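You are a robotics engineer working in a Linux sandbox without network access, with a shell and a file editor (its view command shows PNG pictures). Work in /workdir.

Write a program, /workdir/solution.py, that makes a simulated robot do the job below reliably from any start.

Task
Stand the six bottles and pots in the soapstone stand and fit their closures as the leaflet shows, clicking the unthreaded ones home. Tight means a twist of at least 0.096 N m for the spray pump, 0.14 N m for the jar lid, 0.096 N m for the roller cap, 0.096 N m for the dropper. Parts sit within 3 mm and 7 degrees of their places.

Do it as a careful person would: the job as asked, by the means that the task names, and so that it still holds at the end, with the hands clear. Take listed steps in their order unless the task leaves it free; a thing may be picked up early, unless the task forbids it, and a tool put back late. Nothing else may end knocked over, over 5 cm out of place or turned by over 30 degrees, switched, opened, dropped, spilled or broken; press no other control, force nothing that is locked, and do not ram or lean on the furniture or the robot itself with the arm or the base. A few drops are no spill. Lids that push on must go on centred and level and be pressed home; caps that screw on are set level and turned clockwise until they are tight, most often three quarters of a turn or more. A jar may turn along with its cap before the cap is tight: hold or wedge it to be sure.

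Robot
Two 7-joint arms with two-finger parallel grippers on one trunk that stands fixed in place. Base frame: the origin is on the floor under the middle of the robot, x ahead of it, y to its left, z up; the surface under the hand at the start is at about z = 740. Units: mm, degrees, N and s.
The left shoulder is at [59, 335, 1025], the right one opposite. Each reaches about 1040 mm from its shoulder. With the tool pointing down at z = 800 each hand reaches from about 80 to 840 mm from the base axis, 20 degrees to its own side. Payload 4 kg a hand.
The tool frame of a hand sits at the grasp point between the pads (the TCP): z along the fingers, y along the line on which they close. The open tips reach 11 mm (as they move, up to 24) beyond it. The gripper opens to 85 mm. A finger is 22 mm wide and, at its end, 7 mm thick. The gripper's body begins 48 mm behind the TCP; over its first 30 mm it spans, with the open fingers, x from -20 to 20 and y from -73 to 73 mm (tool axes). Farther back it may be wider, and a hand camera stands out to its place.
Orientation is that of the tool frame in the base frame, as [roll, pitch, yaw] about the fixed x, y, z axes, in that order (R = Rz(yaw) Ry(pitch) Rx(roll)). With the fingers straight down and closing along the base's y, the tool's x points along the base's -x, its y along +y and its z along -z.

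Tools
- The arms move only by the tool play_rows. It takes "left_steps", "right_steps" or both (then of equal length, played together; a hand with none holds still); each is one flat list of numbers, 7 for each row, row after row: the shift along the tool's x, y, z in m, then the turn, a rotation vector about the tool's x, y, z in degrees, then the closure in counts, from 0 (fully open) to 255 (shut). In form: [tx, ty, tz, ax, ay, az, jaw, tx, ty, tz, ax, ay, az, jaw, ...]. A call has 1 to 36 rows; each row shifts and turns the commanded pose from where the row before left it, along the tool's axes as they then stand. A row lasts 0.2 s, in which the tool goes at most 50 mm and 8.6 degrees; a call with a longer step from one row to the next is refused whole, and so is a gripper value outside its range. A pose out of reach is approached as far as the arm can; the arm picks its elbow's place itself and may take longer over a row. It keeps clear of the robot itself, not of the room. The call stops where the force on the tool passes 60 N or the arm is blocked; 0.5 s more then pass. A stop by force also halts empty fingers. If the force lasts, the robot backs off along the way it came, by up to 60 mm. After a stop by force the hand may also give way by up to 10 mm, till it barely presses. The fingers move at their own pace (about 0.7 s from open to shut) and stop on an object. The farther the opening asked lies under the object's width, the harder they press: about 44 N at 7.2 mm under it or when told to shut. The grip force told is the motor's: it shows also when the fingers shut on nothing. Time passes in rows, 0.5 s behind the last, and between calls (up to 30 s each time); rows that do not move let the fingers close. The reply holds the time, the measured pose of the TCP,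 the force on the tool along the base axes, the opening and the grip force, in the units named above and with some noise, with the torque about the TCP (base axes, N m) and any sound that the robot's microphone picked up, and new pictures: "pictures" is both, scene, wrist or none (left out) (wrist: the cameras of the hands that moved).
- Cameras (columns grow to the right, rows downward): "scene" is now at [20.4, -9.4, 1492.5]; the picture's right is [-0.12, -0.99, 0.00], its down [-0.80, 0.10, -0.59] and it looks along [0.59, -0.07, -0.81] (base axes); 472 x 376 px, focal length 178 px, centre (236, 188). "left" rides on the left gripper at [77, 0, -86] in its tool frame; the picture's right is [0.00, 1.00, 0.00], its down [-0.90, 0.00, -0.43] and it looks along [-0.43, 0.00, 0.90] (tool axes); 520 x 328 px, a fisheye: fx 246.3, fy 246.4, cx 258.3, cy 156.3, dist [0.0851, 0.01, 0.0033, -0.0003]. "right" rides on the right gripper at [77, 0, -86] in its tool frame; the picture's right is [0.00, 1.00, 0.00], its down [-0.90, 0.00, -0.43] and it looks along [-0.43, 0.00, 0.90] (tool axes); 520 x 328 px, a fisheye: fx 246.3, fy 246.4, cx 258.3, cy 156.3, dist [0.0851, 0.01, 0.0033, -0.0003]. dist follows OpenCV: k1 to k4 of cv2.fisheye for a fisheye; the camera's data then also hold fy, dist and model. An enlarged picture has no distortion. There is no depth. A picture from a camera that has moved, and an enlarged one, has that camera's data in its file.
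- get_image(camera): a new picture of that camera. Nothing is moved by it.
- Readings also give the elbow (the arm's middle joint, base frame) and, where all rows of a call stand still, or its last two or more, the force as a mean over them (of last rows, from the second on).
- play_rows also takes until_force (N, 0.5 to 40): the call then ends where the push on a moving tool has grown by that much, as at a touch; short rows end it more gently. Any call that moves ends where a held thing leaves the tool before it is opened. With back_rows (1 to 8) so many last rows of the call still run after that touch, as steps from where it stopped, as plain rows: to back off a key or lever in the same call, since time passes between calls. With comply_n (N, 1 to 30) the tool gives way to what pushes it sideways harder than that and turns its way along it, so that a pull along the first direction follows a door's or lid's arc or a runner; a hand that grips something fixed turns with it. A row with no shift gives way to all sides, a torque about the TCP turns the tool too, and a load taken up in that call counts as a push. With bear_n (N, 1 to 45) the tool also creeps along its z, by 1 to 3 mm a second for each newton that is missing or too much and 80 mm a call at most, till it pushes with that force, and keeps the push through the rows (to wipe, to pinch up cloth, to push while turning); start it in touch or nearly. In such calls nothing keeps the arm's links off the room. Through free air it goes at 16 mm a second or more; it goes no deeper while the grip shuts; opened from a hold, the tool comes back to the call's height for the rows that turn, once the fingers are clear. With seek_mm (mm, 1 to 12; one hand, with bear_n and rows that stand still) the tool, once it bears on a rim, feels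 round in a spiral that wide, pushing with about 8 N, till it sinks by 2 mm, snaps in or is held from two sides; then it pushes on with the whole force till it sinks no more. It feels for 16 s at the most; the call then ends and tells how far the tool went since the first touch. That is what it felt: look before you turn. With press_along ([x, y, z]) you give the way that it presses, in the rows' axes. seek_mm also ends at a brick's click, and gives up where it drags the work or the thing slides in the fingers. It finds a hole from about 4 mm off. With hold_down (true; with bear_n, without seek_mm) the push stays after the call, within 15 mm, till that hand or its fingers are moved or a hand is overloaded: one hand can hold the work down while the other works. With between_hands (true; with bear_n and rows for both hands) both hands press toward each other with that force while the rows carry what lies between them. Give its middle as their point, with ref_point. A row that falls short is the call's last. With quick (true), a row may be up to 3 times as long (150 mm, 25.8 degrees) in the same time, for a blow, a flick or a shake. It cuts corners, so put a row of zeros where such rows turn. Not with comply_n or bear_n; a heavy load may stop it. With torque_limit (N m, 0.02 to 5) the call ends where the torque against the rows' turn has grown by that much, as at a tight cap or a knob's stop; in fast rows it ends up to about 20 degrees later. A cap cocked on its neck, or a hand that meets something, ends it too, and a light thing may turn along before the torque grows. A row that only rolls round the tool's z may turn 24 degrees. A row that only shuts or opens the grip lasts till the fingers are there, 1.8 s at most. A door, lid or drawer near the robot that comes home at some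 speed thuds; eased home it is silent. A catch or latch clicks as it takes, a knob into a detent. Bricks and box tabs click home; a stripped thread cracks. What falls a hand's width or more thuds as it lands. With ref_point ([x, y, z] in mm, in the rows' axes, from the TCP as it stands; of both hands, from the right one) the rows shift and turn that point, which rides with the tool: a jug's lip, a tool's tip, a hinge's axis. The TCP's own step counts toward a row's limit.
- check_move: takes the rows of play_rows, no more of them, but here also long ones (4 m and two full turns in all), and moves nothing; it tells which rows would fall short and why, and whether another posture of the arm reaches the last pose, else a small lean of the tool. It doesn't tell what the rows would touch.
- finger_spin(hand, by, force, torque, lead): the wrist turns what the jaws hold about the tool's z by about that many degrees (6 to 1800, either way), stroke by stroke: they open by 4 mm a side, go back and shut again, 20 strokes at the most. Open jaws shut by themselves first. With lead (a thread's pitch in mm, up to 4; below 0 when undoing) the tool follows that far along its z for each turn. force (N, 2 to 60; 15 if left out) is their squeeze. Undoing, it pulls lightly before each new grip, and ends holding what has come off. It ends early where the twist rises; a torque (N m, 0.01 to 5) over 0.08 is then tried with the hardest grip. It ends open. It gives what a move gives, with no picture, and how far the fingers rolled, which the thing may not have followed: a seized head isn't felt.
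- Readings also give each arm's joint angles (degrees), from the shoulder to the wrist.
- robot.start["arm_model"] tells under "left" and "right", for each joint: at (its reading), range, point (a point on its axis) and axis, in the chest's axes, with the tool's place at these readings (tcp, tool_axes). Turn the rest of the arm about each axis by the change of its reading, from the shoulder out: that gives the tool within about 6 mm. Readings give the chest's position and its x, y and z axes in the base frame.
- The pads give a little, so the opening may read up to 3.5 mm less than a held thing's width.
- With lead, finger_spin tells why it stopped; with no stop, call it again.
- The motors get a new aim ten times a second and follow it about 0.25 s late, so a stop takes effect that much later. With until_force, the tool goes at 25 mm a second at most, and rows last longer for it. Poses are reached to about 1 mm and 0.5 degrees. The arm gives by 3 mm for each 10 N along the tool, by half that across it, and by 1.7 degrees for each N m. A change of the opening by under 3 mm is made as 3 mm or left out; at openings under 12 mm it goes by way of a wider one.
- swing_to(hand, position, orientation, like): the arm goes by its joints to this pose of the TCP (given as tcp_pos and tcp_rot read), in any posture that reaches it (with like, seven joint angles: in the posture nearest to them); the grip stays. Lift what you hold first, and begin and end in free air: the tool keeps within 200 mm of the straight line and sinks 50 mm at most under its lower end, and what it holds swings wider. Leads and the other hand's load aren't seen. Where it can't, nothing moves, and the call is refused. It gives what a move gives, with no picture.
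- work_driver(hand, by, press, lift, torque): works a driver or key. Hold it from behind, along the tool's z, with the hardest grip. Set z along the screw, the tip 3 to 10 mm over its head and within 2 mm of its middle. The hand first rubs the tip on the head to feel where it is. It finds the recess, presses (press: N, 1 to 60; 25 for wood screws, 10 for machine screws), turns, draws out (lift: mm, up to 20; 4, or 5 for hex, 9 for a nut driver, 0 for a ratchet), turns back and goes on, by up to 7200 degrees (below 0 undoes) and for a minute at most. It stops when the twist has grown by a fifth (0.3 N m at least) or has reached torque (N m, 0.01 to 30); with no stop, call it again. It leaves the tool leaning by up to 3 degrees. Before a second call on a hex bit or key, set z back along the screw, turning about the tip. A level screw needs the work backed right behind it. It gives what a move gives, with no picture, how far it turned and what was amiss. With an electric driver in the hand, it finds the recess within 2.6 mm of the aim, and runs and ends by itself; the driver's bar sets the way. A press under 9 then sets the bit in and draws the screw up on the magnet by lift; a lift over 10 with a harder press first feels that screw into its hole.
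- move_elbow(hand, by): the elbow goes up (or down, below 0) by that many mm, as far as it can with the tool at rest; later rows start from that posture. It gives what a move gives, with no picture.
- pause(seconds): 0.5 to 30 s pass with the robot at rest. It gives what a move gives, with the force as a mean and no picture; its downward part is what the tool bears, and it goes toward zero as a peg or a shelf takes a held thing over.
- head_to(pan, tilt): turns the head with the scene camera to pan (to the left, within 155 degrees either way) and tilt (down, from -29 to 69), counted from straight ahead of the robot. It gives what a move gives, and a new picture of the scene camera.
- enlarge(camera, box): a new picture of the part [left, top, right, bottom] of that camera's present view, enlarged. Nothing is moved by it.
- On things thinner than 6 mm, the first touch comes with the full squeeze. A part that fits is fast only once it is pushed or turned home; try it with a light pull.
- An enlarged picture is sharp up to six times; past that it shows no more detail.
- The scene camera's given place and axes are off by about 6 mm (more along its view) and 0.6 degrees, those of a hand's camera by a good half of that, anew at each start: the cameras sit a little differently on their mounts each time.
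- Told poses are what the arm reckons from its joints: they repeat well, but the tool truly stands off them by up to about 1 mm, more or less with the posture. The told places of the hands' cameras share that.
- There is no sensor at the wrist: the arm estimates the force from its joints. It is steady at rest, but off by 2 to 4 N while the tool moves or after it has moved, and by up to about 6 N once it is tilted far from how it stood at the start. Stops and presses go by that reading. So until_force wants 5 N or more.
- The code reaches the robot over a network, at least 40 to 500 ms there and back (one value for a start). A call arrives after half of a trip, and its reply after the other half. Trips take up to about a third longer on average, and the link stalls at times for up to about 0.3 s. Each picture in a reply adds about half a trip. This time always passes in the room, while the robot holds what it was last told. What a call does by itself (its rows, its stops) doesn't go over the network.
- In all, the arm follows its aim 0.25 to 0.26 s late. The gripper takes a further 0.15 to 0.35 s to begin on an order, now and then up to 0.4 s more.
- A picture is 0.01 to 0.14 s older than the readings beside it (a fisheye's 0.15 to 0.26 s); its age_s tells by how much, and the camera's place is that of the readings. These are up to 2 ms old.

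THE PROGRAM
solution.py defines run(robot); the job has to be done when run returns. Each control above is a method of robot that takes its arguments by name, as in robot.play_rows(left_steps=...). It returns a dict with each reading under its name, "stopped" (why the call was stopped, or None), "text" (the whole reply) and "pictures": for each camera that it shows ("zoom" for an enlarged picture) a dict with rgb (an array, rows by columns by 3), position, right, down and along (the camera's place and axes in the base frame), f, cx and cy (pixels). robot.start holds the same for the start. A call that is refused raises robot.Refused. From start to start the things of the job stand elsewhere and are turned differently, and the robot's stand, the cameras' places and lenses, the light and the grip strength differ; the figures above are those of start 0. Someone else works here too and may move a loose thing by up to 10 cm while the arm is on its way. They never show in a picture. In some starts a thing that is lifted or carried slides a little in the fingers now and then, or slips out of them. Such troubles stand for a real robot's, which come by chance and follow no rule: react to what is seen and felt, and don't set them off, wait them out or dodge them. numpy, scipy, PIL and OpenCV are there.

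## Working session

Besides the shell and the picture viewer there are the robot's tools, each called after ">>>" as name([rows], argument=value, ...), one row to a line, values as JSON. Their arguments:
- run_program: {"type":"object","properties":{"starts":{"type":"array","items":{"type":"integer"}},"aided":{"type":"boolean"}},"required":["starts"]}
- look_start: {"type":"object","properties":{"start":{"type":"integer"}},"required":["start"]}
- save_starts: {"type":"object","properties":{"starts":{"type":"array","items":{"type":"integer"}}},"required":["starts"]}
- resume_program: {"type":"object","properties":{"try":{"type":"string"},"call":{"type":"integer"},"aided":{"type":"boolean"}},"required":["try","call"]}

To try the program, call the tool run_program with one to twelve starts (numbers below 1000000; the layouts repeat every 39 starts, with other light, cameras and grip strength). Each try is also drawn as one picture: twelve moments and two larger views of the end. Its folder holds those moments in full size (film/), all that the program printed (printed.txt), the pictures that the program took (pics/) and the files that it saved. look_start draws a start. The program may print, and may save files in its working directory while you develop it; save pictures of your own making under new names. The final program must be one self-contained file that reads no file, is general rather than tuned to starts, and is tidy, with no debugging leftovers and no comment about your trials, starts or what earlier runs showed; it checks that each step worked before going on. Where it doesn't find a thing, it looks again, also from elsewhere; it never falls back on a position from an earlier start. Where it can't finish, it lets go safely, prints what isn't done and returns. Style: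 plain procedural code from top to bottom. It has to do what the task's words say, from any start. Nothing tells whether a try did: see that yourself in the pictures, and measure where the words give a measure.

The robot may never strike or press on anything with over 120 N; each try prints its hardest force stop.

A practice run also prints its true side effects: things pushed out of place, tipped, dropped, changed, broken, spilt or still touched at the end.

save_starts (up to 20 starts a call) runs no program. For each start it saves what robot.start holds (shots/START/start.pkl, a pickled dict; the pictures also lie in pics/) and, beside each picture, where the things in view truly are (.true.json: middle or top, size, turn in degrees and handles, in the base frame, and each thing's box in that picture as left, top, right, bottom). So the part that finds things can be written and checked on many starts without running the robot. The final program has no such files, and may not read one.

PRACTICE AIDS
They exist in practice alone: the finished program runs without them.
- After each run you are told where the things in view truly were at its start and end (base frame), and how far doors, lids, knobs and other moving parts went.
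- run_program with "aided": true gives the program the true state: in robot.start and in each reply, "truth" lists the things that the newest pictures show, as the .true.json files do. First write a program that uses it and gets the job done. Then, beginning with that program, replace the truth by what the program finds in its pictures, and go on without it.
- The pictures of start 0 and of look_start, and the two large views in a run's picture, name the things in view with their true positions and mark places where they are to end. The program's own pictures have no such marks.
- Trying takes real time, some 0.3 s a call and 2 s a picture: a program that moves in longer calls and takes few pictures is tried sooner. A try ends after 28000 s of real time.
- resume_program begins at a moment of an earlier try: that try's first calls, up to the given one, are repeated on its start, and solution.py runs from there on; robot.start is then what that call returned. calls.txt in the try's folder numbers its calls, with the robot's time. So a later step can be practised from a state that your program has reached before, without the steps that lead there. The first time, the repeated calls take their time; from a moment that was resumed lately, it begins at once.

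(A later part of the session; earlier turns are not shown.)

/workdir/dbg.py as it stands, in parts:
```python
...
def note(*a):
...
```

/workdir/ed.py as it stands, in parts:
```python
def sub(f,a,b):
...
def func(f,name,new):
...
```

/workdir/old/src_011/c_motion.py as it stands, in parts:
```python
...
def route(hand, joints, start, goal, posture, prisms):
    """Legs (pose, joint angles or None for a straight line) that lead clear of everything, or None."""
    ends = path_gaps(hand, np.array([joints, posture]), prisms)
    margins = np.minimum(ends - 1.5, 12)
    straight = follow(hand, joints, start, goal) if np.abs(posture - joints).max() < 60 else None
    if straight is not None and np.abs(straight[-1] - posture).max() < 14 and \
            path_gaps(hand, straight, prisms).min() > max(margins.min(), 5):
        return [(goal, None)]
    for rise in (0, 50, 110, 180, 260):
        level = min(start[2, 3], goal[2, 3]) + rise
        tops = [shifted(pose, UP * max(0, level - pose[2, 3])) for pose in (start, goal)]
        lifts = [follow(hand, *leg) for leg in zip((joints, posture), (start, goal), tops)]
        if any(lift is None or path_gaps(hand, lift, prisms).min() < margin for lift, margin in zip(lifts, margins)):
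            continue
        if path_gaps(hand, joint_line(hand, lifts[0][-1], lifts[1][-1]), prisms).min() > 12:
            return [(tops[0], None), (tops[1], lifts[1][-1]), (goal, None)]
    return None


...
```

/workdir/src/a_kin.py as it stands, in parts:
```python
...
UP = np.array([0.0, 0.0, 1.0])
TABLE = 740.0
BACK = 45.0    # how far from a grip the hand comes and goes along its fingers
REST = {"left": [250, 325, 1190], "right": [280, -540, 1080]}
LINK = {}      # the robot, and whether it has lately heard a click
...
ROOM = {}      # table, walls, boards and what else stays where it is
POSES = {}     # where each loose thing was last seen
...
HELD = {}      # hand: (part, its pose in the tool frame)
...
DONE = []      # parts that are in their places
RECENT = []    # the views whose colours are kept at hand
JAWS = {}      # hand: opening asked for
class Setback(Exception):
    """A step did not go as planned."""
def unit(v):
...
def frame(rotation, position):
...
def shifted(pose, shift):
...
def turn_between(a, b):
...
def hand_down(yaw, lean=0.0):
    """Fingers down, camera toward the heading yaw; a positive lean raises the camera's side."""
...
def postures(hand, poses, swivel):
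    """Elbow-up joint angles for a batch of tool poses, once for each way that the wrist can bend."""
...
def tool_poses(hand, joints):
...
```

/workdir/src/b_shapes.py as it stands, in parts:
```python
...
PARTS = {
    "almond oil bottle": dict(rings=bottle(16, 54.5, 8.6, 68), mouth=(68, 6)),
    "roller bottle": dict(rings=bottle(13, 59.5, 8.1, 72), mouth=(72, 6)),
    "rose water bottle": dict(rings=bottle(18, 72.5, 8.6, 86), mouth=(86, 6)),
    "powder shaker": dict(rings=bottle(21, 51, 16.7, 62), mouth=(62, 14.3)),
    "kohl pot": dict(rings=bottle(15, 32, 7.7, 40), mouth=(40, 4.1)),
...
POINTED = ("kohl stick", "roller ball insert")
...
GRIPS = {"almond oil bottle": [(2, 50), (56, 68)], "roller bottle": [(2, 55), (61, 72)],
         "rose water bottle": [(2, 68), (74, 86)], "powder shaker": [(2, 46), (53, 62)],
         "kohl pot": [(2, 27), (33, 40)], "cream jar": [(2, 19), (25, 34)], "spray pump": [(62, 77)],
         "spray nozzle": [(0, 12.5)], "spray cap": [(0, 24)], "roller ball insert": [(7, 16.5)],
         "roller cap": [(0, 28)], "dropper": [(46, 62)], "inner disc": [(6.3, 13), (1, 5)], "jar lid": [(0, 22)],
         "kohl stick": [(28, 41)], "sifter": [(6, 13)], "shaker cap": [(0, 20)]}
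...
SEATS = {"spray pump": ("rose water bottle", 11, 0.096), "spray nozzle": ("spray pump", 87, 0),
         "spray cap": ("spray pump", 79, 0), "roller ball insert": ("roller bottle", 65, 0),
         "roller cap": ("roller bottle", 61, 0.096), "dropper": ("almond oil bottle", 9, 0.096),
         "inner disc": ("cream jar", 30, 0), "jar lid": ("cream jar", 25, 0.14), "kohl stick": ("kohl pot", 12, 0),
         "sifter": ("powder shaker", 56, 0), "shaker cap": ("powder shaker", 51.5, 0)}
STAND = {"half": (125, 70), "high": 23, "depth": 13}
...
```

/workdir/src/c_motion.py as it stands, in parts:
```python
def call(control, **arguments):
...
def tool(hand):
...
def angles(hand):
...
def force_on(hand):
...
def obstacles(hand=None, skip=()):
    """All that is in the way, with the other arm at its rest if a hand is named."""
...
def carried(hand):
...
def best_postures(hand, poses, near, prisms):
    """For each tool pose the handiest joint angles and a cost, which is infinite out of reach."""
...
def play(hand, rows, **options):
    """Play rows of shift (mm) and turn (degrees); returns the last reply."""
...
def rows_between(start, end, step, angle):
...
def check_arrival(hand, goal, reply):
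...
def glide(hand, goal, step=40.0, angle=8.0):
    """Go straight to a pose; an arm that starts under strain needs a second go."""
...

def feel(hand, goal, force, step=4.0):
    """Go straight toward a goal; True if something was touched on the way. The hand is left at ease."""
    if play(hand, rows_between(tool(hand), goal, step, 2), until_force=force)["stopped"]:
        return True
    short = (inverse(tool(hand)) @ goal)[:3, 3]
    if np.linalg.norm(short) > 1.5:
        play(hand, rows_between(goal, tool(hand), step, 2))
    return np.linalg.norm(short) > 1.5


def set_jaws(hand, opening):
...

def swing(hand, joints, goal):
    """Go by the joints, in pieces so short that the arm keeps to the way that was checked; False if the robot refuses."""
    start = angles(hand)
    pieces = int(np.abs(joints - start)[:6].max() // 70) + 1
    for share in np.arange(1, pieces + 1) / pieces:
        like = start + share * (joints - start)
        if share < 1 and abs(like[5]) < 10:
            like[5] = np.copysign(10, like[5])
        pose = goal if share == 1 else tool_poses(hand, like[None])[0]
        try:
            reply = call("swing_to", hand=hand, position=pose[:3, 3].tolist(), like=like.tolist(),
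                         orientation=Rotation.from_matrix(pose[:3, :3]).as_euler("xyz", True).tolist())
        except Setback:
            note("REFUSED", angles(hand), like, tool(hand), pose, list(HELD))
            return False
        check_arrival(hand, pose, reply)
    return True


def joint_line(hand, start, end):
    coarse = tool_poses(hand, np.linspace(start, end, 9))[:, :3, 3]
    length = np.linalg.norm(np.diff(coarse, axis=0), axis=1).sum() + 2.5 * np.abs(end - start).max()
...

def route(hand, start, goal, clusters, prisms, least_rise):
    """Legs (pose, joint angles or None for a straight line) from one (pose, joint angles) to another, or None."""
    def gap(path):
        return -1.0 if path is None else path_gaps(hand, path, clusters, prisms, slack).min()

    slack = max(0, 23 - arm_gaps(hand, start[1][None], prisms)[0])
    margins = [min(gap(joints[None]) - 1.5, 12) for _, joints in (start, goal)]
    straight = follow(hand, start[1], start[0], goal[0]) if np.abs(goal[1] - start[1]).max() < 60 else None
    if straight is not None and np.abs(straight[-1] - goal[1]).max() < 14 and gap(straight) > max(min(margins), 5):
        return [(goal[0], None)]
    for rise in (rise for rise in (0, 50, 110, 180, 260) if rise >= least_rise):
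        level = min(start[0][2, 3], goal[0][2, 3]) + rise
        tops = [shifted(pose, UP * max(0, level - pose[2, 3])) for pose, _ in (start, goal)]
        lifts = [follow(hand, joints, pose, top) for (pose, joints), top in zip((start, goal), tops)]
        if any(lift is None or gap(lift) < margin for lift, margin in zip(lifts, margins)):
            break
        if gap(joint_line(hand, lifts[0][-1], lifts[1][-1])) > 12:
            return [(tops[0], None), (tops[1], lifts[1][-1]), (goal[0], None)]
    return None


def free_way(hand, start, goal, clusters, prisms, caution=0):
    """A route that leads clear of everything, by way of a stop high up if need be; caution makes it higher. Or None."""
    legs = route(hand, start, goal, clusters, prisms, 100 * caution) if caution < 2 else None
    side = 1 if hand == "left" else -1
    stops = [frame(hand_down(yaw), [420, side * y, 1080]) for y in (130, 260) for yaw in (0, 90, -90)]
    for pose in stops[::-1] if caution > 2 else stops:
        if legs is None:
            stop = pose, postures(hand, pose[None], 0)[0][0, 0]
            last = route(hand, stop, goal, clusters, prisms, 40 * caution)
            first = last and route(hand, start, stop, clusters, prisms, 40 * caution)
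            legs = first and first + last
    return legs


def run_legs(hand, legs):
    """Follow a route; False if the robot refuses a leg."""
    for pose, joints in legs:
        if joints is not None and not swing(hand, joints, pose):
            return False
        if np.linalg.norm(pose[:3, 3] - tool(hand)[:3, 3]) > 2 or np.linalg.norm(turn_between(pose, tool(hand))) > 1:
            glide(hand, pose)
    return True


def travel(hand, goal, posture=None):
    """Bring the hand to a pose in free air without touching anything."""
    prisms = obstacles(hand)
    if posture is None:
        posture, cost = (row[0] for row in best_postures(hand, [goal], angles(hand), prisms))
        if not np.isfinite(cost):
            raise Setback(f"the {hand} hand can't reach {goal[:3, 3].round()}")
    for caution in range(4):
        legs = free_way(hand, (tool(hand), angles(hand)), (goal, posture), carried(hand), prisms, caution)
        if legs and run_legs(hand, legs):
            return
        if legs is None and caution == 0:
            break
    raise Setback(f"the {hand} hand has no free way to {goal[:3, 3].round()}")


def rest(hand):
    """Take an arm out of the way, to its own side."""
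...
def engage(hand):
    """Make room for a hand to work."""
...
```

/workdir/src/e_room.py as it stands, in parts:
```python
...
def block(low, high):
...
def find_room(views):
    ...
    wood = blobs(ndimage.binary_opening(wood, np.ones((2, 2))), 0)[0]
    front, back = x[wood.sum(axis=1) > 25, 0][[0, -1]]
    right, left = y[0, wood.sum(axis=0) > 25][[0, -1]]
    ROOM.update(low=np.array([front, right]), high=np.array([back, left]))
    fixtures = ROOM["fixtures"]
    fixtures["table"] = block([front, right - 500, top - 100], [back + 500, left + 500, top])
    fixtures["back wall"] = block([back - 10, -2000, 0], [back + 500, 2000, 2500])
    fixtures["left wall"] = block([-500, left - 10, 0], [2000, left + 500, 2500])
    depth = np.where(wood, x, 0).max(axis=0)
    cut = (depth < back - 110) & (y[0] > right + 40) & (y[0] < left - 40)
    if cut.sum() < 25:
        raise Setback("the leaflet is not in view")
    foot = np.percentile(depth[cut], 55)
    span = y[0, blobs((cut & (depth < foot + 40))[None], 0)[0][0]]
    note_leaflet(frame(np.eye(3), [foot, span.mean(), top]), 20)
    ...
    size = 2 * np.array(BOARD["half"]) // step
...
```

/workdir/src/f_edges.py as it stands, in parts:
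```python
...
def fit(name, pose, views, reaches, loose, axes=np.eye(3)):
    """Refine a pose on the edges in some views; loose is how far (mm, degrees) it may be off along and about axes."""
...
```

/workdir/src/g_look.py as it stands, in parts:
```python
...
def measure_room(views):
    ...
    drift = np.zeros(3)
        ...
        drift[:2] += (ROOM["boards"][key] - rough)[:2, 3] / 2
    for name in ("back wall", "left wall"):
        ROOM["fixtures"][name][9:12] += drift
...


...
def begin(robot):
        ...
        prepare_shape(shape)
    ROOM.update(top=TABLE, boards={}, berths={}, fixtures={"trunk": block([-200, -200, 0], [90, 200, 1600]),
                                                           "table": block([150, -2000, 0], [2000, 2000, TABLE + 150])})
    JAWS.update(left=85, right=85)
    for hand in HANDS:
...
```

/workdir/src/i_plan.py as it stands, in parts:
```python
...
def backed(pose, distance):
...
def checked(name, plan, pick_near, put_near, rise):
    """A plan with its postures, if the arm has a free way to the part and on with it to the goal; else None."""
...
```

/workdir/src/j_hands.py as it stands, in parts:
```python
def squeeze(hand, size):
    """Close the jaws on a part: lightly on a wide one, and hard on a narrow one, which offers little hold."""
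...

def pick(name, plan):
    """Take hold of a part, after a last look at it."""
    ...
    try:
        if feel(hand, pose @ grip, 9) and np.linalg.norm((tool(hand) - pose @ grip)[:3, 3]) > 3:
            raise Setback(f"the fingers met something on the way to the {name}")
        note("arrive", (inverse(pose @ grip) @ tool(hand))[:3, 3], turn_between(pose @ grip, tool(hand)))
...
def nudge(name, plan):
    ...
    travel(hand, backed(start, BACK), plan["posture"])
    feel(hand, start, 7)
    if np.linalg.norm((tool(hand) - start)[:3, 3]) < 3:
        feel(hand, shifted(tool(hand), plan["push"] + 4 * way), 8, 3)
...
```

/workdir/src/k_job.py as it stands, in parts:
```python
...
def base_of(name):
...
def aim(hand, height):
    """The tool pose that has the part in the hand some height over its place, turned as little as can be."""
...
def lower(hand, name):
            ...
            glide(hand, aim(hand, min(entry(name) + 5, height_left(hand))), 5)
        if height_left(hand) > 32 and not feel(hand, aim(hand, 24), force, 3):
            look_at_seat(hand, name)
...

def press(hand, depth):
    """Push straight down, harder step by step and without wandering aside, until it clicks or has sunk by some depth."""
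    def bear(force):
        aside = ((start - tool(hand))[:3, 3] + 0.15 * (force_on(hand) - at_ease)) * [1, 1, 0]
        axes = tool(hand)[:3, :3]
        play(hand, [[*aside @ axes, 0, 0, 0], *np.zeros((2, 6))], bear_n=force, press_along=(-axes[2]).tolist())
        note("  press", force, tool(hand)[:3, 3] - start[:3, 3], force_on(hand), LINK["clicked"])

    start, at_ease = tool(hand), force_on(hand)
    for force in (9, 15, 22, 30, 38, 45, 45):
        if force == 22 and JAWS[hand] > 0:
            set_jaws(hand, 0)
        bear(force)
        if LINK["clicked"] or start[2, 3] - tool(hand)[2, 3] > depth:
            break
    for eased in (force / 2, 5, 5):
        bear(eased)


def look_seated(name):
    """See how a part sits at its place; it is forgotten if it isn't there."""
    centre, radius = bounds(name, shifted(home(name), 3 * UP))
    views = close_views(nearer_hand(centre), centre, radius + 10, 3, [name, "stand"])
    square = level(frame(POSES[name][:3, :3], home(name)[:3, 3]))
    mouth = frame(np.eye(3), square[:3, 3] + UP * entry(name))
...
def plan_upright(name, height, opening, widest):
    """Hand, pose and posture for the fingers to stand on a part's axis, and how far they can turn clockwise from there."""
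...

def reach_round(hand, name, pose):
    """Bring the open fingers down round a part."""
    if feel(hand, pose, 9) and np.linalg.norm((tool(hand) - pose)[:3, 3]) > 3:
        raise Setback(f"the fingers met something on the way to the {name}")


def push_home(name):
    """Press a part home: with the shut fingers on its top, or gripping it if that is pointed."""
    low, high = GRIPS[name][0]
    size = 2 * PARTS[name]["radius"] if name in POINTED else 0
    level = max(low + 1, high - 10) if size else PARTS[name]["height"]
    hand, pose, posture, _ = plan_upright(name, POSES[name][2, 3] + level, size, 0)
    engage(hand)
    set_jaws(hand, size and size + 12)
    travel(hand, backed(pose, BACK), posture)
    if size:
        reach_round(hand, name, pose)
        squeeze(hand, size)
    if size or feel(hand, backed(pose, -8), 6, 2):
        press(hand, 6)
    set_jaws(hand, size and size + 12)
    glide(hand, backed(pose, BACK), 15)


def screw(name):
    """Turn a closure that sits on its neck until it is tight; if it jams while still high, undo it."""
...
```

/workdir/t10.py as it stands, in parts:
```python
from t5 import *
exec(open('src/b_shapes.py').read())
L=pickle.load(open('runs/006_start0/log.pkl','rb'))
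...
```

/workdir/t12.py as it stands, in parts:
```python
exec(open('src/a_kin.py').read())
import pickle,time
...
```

```bash
cd /workdir; awk '($1>=295 && $1<=297) || ($1>=374 && $1<=375)' runs/017_start4/trace.txt | cut -c1-200; cat > /tmp/e.py <<'E'
exec(open('/workdir/ed.py').read())
func('c_motion.py','swing','''
def swing(hand, joints, goal):
    """Go by the joints, in pieces so short that the robot takes them and the arm keeps to the way that was checked."""
    start, done = angles(hand), 0.0
    longest = [36] * 6 + [75] if hand in HELD else [70] * 6 + [360]
    piece = 1 / (int((np.abs(joints - start) / longest).max()) + 1)
    while done < 0.999:
        like = start + (done + piece) * (joints - start)
        pose = goal if done + piece > 0.999 else tool_poses(hand, like[None])[0]
        try:
            reply = call("swing_to", hand=hand, position=pose[:3, 3].tolist(), like=like.tolist(),
                         orientation=Rotation.from_matrix(pose[:3, :3]).as_euler("xyz", True).tolist())
        except Setback:
            note("REFUSED", angles(hand), like, list(HELD))
            if piece * np.abs(joints - start).max() < 6:
                raise
            piece /= 2
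            continue
        check_arrival(hand, pose, reply)
        done += piece
''')
sub('c_motion.py','def route(hand, start, goal, clusters, prisms, least_rise):','def route(hand, start, goal, clusters, prisms):')
sub('c_motion.py','for rise in (rise for rise in (0, 50, 110, 180, 260) if rise >= least_rise):','for rise in (0, 50, 110, 180, 260):')
func('c_motion.py','free_way','''
def free_way(hand, start, goal, clusters, prisms):
    """A route that leads clear of everything, by way of a stop high up if need be; or None."""
    legs = route(hand, start, goal, clusters, prisms)
    side = 1 if hand == "left" else -1
    for pose in [frame(hand_down(yaw), [420, side * y, 1080]) for y in (130, 260) for yaw in (0, 90, -90)]:
        if legs is None:
            stop = pose, postures(hand, pose[None], 0)[0][0, 0]
            last = route(hand, stop, goal, clusters, prisms)
            first = last and route(hand, start, stop, clusters, prisms)
            legs = first and first + last
    return legs
''')
s=open('/workdir/src/c_motion.py').read();i=s.index('def run_legs');j=s.index('def travel');open('/workdir/src/c_motion.py','w').write(s[:i]+s[j:])
func('c_motion.py','travel','''
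def travel(hand, goal, posture=None):
    """Bring the hand to a pose in free air without touching anything."""
    prisms = obstacles(hand)
    if posture is None:
        posture, cost = (row[0] for row in best_postures(hand, [goal], angles(hand), prisms))
        if not np.isfinite(cost):
            raise Setback(f"the {hand} hand can't reach {goal[:3, 3].round()}")
    legs = free_way(hand, (tool(hand), angles(hand)), (goal, posture), carried(hand), prisms)
    if legs is None:
        raise Setback(f"the {hand} hand has no free way to {goal[:3, 3].round()}")
    for pose, joints in legs:
        if joints is not None:
            swing(hand, joints, pose)
        elif np.linalg.norm(pose[:3, 3] - tool(hand)[:3, 3]) > 2 or np.linalg.norm(turn_between(pose, tool(hand))) > 1:
            glide(hand, pose)
''')
func('c_motion.py','feel','''
def feel(hand, goal, force, step=4.0):
    """Go straight toward a goal until something is touched; returns how far short of it the hand is left, at ease."""
    way = unit((goal - tool(hand))[:3, 3])
    stopped = play(hand, rows_between(tool(hand), goal, step, 2), until_force=force)["stopped"]
    short = float(way @ (goal - tool(hand))[:3, 3])
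    if not stopped and short > 1.5:
        play(hand, [[*-way @ tool(hand)[:3, :3] * short / 2, 0, 0, 0]] * 2)
    return short
''')
sub('j_hands.py','if feel(hand, pose @ grip, 9) and np.linalg.norm((tool(hand) - pose @ grip)[:3, 3]) > 3:\n            raise Setback(f"the fingers met something on the way to the {name}")','reach_round(hand, name, pose @ grip)')
s=open('/workdir/src/k_job.py').read();i=s.index('def reach_round');j=s.index('def push_home');open('/workdir/src/k_job.py','w').write(s[:i]+s[j:])
sub('j_hands.py','def pick(name, plan):','''def reach_round(hand, name, pose):
    """Bring the open fingers round a part."""
    if feel(hand, pose, 9) > 2.5:
        raise Setback(f"the fingers met something on the way to the {name}")


def pick(name, plan):''')
sub('j_hands.py','''    feel(hand, start, 7)
    if np.linalg.norm((tool(hand) - start)[:3, 3]) < 3:''','''    if feel(hand, start, 7) < 2.5:''')
sub('k_job.py','and not feel(hand, aim(hand, 24), force, 3):','and feel(hand, aim(hand, 24), force, 3) < 1.5:')
func('k_job.py','press','''
def press(hand, depth):
    """Push straight down, harder step by step until it clicks or has sunk by some depth, and ease off again.

    The arm gives sideways under the load; the rows make up for that as it grows and wanes."""
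    start, at_ease, axes = tool(hand), force_on(hand), tool(hand)[:3, :3]
    forces, last, made_up = [9, 15, 22, 30, 38, 45, 45], 9, np.zeros(3)
    while forces:
        force = forces.pop(0)
        if force == 22 and JAWS[hand] > 0:
            set_jaws(hand, 0)
        aside = ((start - tool(hand))[:3, 3] + 0.15 * (force_on(hand) - at_ease)) * [1, 1, 0]
        aside += (made_up + aside) * (force - last) / max(last, 15)
        play(hand, [[*aside @ axes / 3, 0, 0, 0]] * 3, bear_n=force, press_along=(-axes[2]).tolist())
        note("  press", force, tool(hand)[:3, 3] - start[:3, 3], force_on(hand), LINK["clicked"])
        if force >= last and (not forces or LINK["clicked"] or start[2, 3] - tool(hand)[2, 3] > depth):
            forces = [eased for eased in (31, 21, 12, 5) if eased < force - 3]
        last, made_up = force, made_up + aside
''')
func('k_job.py','push_home','''
def push_home(name):
    """Press a part home with the shut fingers on its top; a pointed one is gripped instead every other time."""
    PUSHED.append(name)
    low, high = GRIPS[name][0]
    size = 2 * PARTS[name]["radius"] if name in POINTED and PUSHED.count(name) % 2 else 0
    level = max(low + 1, high - 10) if size else PARTS[name]["height"]
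    hand, pose, posture, _ = plan_upright(name, POSES[name][2, 3] + level, size, 0)
    engage(hand)
    set_jaws(hand, size and size + 12)
    travel(hand, backed(pose, BACK), posture)
    if size:
        reach_round(hand, name, pose)
        squeeze(hand, size)
    if size or feel(hand, backed(pose, -8), 6, 2) > 1.5:
        press(hand, 6)
    set_jaws(hand, size and size + 12)
    glide(hand, backed(pose, BACK), 15)
''')
sub('a_kin.py','RECENT = []','PUSHED = []    # parts that have had a second push, once for each\nRECENT = []')
sub('a_kin.py','[250, 325, 1190]','[250, 325, 1120]')
sub('b_shapes.py','("powder shaker", 51.5, 0)','("powder shaker", 53, 0)')
sub('g_look.py','''    ROOM.update(top=TABLE, boards={}, berths={}, fixtures={"trunk": block([-200, -200, 0], [90, 200, 1600]),
                                                           "table": block([150, -2000, 0], [2000, 2000, TABLE + 150])})''','''    ROOM.update(top=TABLE, boards={}, berths={}, fixtures={"trunk": block([-200, -200, 0], [90, 200, 1600]),
                                                           "table": block([150, -2000, 0], [2000, 2000, TABLE + 150]),
                                                           "shelf": block([-500, -2000, SHELF], [2000, 2000, 2500])})''')
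sub('a_kin.py','TABLE = 740.0\n','TABLE = 740.0\nSHELF = 1530.0   # the arms stay under the height of the wall shelf\n')
sub('e_room.py','''    depth = np.where''','''    fixtures["window sill"] = block([back - 75, -2000, top + 320], [back + 500, 2000, top + 420])
    depth = np.where''')
sub('g_look.py','for name in ("back wall", "left wall"):','for name in ("back wall", "left wall", "window sill"):')
sub('k_job.py','''    square = level(''','''    if name in SEATS:
        follow_stack(base_of(name), views)
    square = level(''')
sub('k_job.py','''def look_seated(name):''','''def follow_stack(bottle, views):
    """Note how a bottle has shifted in its pocket, with all that is on it."""
    shift = (fit(bottle, POSES[bottle], views, (3, 2, 1.2), (1.5, 1.5, 0.1, 0.1, 0.1, 1)) - POSES[bottle])[:3, 3] * [1, 1, 0]
    note("  stack", shift)
    for part in DONE:
        if base_of(part) == bottle:
            POSES[part] = shifted(POSES[part], shift)


def look_seated(name):''')
sub('k_job.py','centre, radius + 10, 3, [name, "stand"])','centre, radius + 10, 3, [name, "stand"])')
E
python3 /tmp/e.py; grep -n "feel(" src/*.py | cut -c1-150; cat src/f_edges.py | sed -n 1,160p | grep -n "^def \|\"\"\"" | head -30
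```

```text
295 618.4 play l {'until_force': 9} [506.  298.3 778.2] F[-0.4  1.6 -0.5] w27.5/28 g0.1 stops so far: 2
296 619.9 play l  [505.9 298.3 778.3] F[-0.3  1.5 -0.5] w0.0/0 g32.9 stops so far: 2
297 621.3 play l  [506.  298.3 778.3] F[-0.4  1.6 -0.6] w28.1/28 g0.1 stops so far: 2
374 734.5 play l {'until_force': 9} [536.4 286.6 781.9] F[-1.2  2.8 -0.7] w28.1/28 g0.0 stops so far: 2
375 735.3 play l  [536.4 287.8 782.9] F[-1.6  3.1 -1. ] w28.1/28 g0.1 stops so far: 2
src/c_motion.py:149:def feel(hand, goal, force, step=4.0):
src/j_hands.py:22:    if feel(hand, pose, 9) > 2.5:
src/j_hands.py:47:        feel(hand, backed(pose @ grip, BACK), 20)
src/j_hands.py:118:    touched = feel(hand, shifted(goal, -UP * 12), 6, 1.5)
src/j_hands.py:148:    if feel(hand, start, 7) < 2.5:
src/j_hands.py:149:        feel(hand, shifted(tool(hand), plan["push"] + 4 * way), 8, 3)
src/j_hands.py:169:            feel(hand, shifted(tool(hand), UP * (ROOM["top"] - tool(hand)[2, 3])), 6)
src/j_hands.py:177:            feel(hand, shifted(tool(hand), UP * 60), 15)
src/k_job.py:135:        if height_left(hand) > 32 and feel(hand, aim(hand, 24), force, 3) < 1.5:
src/k_job.py:137:        feel(hand, aim(hand, -5), force, 1.5)
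src/k_job.py:245:    if size or feel(hand, backed(pose, -8), 6, 2) > 1.5:
3:def square_edges(middle, half_x, half_y, count, sign):
10:def flat_outline(name):
11:    """The top edges of the stand with its empty pockets or of a board, or the leaflet's lower edges."""
30:def outline(name, eye):
31:    """The edges of a thing that show from a place in its own frame."""
72:def screens(view, name):
73:    """What may hide a thing in a view: the fingers and the other things."""
83:def edge_search(view, pixels, normals, reach, polarity):
84:    """How far along each normal the most likely edge lies, and how strong it is."""
98:def match_edges(name, pose, view, reach):
99:    """Pair the visible edges of a thing with edges in a view, searching reach mm to either side."""
122:def fit(name, pose, views, reaches, loose, axes=np.eye(3)):
123:    """Refine a pose on the edges in some views; loose is how far (mm, degrees) it may be off along and about axes."""
151:def support(name, pose, views):
152:    """The share of a thing's visible edges that the views bear out, and how much of it they show."""
```

```bash
cd /workdir && ls && wc -l src/*.py && cat mk.sh part.sh res.sh sh.sh sum.sh par.sh
```

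```text
__pycache__
dbg.py
dev.py
ed.py
fake.py
found
lib.py
lib0.py
mk.sh
mos.py
old
par.sh
part.sh
pics
res.sh
runs
sh.sh
shapefit.py
shots
solution.py
src
start0
sum.sh
t1.py
t10.py
t11.py
t12.py
t13.py
t14.py
t15.py
t16.py
t17.py
t18.py
t19.py
t2.py
t20.py
t21.py
t22.py
t23.py
t24.py
t25.py
t26.py
t27.py
t28.py
t29.py
t3.py
t30.py
t31.py
t4.py
t40.py
t41.py
t42.py
t43.py
t44.py
t45.py
t46.py
t47.py
t48.py
t5.py
t50.py
t51.py
t52.py
t53.py
t54.py
t55.py
t56.py
t6.py
t7.py
t8.py
t9.py
tab.py
x1.py
x2.py
x3.py
x4.py
x5.py
x6.py
x7.py
x8.py
x9.py
xlib.py
   163 src/a_kin.py
   243 src/b_shapes.py
   252 src/c_motion.py
    92 src/d_camera.py
    83 src/e_room.py
   160 src/f_edges.py
   278 src/g_find.py
   126 src/g_look.py
   181 src/h_track.py
   247 src/i_plan.py
   177 src/j_hands.py
   328 src/k_job.py
  2330 total
#!/bin/sh
cd /workdir && cat src/[a-x]_*.py dbg.py "$@" > solution.py && python3 -m py_compile solution.py
#!/bin/bash
# part.sh "START:part,part" ... : start from saved surveys (found/), only some stacks
cd /workdir && python3 - "$@" <<'PY'
import pickle,sys,base64,glob
B=[]
for a in sys.argv[1:]:
    s,parts=a.split(':');D=pickle.load(open(f'found/{int(s)%39}.pkl','rb'));st=pickle.load(open(f'shots/{int(s)%39}/start.pkl','rb'))
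    D['ROOM']['berths']={}
    B.append((list(st['left_tcp_pos']),parts.split(','),base64.b64encode(pickle.dumps(dict({k:D[k] for k in('POSES','ROOM','ARMS','CAMERAS')},JAWS=dict(left=85,right=85))))))
open('/tmp/blob.py','w').write(f'''
BLOB = None
BLOBS = {B!r}
_is_due, _restore = is_due, restore
def restore(robot, blob):
    global STACKS
    _, STACKS, blob = min(BLOBS, key=lambda b: np.linalg.norm(np.subtract(b[0], robot.start["left_tcp_pos"])))
    _restore(robot, blob)
    for h in HANDS: note_berth(h)
    for h in HANDS[::-1]: rest(h)
def is_due(name):
    return _is_due(name) and any(base_of(name).startswith(s) for s in STACKS)
''')
PY
./mk.sh /tmp/blob.py x5.py
#!/bin/bash
# res.sh RUN LABEL xfile : build solution.py with the checkpoint state embedded
cd /workdir && python3 - "$1" "$2" <<'PY'
import pickle,sys,base64
C=[c for c in pickle.load(open(f'runs/{sys.argv[1]}/checks.pkl','rb')) if c[1]==sys.argv[2] or str(c[0])==sys.argv[2]][0]
open('/tmp/blob.py','w').write(f'\nBLOB = {base64.b64encode(pickle.dumps(C[2]))!r}\n');print('n',C[0],C[1])
PY
./mk.sh /tmp/blob.py $3
#!/bin/bash
# show notes compactly: sh.sh RUN [from] [to]
sed -n "${2:-1},${3:-\$}p" /workdir/runs/$1/notes.txt | sed -E 's/(left|right) joints allow a turn about the tool.s z of: \[[^]]*\]//; s/(left|right) joints allow.*//; s/stopped in row ([0-9]+) \((left|right) hand\): the force on the tool changed[^/]*/TOUCH\1/; s/stopped in row ([0-9]+) \((left|right) hand\): the torque grew[^/]*/TORQUE\1/; s/ None / /; s/\[ +/[/g; s/ +/ /g' | grep -v CHECKPOINT | cut -c1-${W:-210}
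#!/bin/bash
# sum.sh RUN : the essentials of a try
W=${W:-150} /workdir/sh.sh $1 | grep -E "SETBACK|ERROR|REFUSED|heard|pressed|TRUE|screwed| down |hunt|nudged|review|missing|moves" | grep -v "put down" | sed -E 's/ v[0-9]+ / /' | cut -c1-${W:-150}
#!/bin/bash
# par.sh script args... : split args over two processes
export OMP_NUM_THREADS=1 OPENBLAS_NUM_THREADS=1; s=$1; shift; a=("$@"); h=$(( (${#a[@]}+1)/2 ))
python3 $s "${a[@]:0:$h}" > /tmp/o1 2>&1 & python3 $s "${a[@]:$h}" > /tmp/o2 2>&1; wait; cat /tmp/o1 /tmp/o2
```

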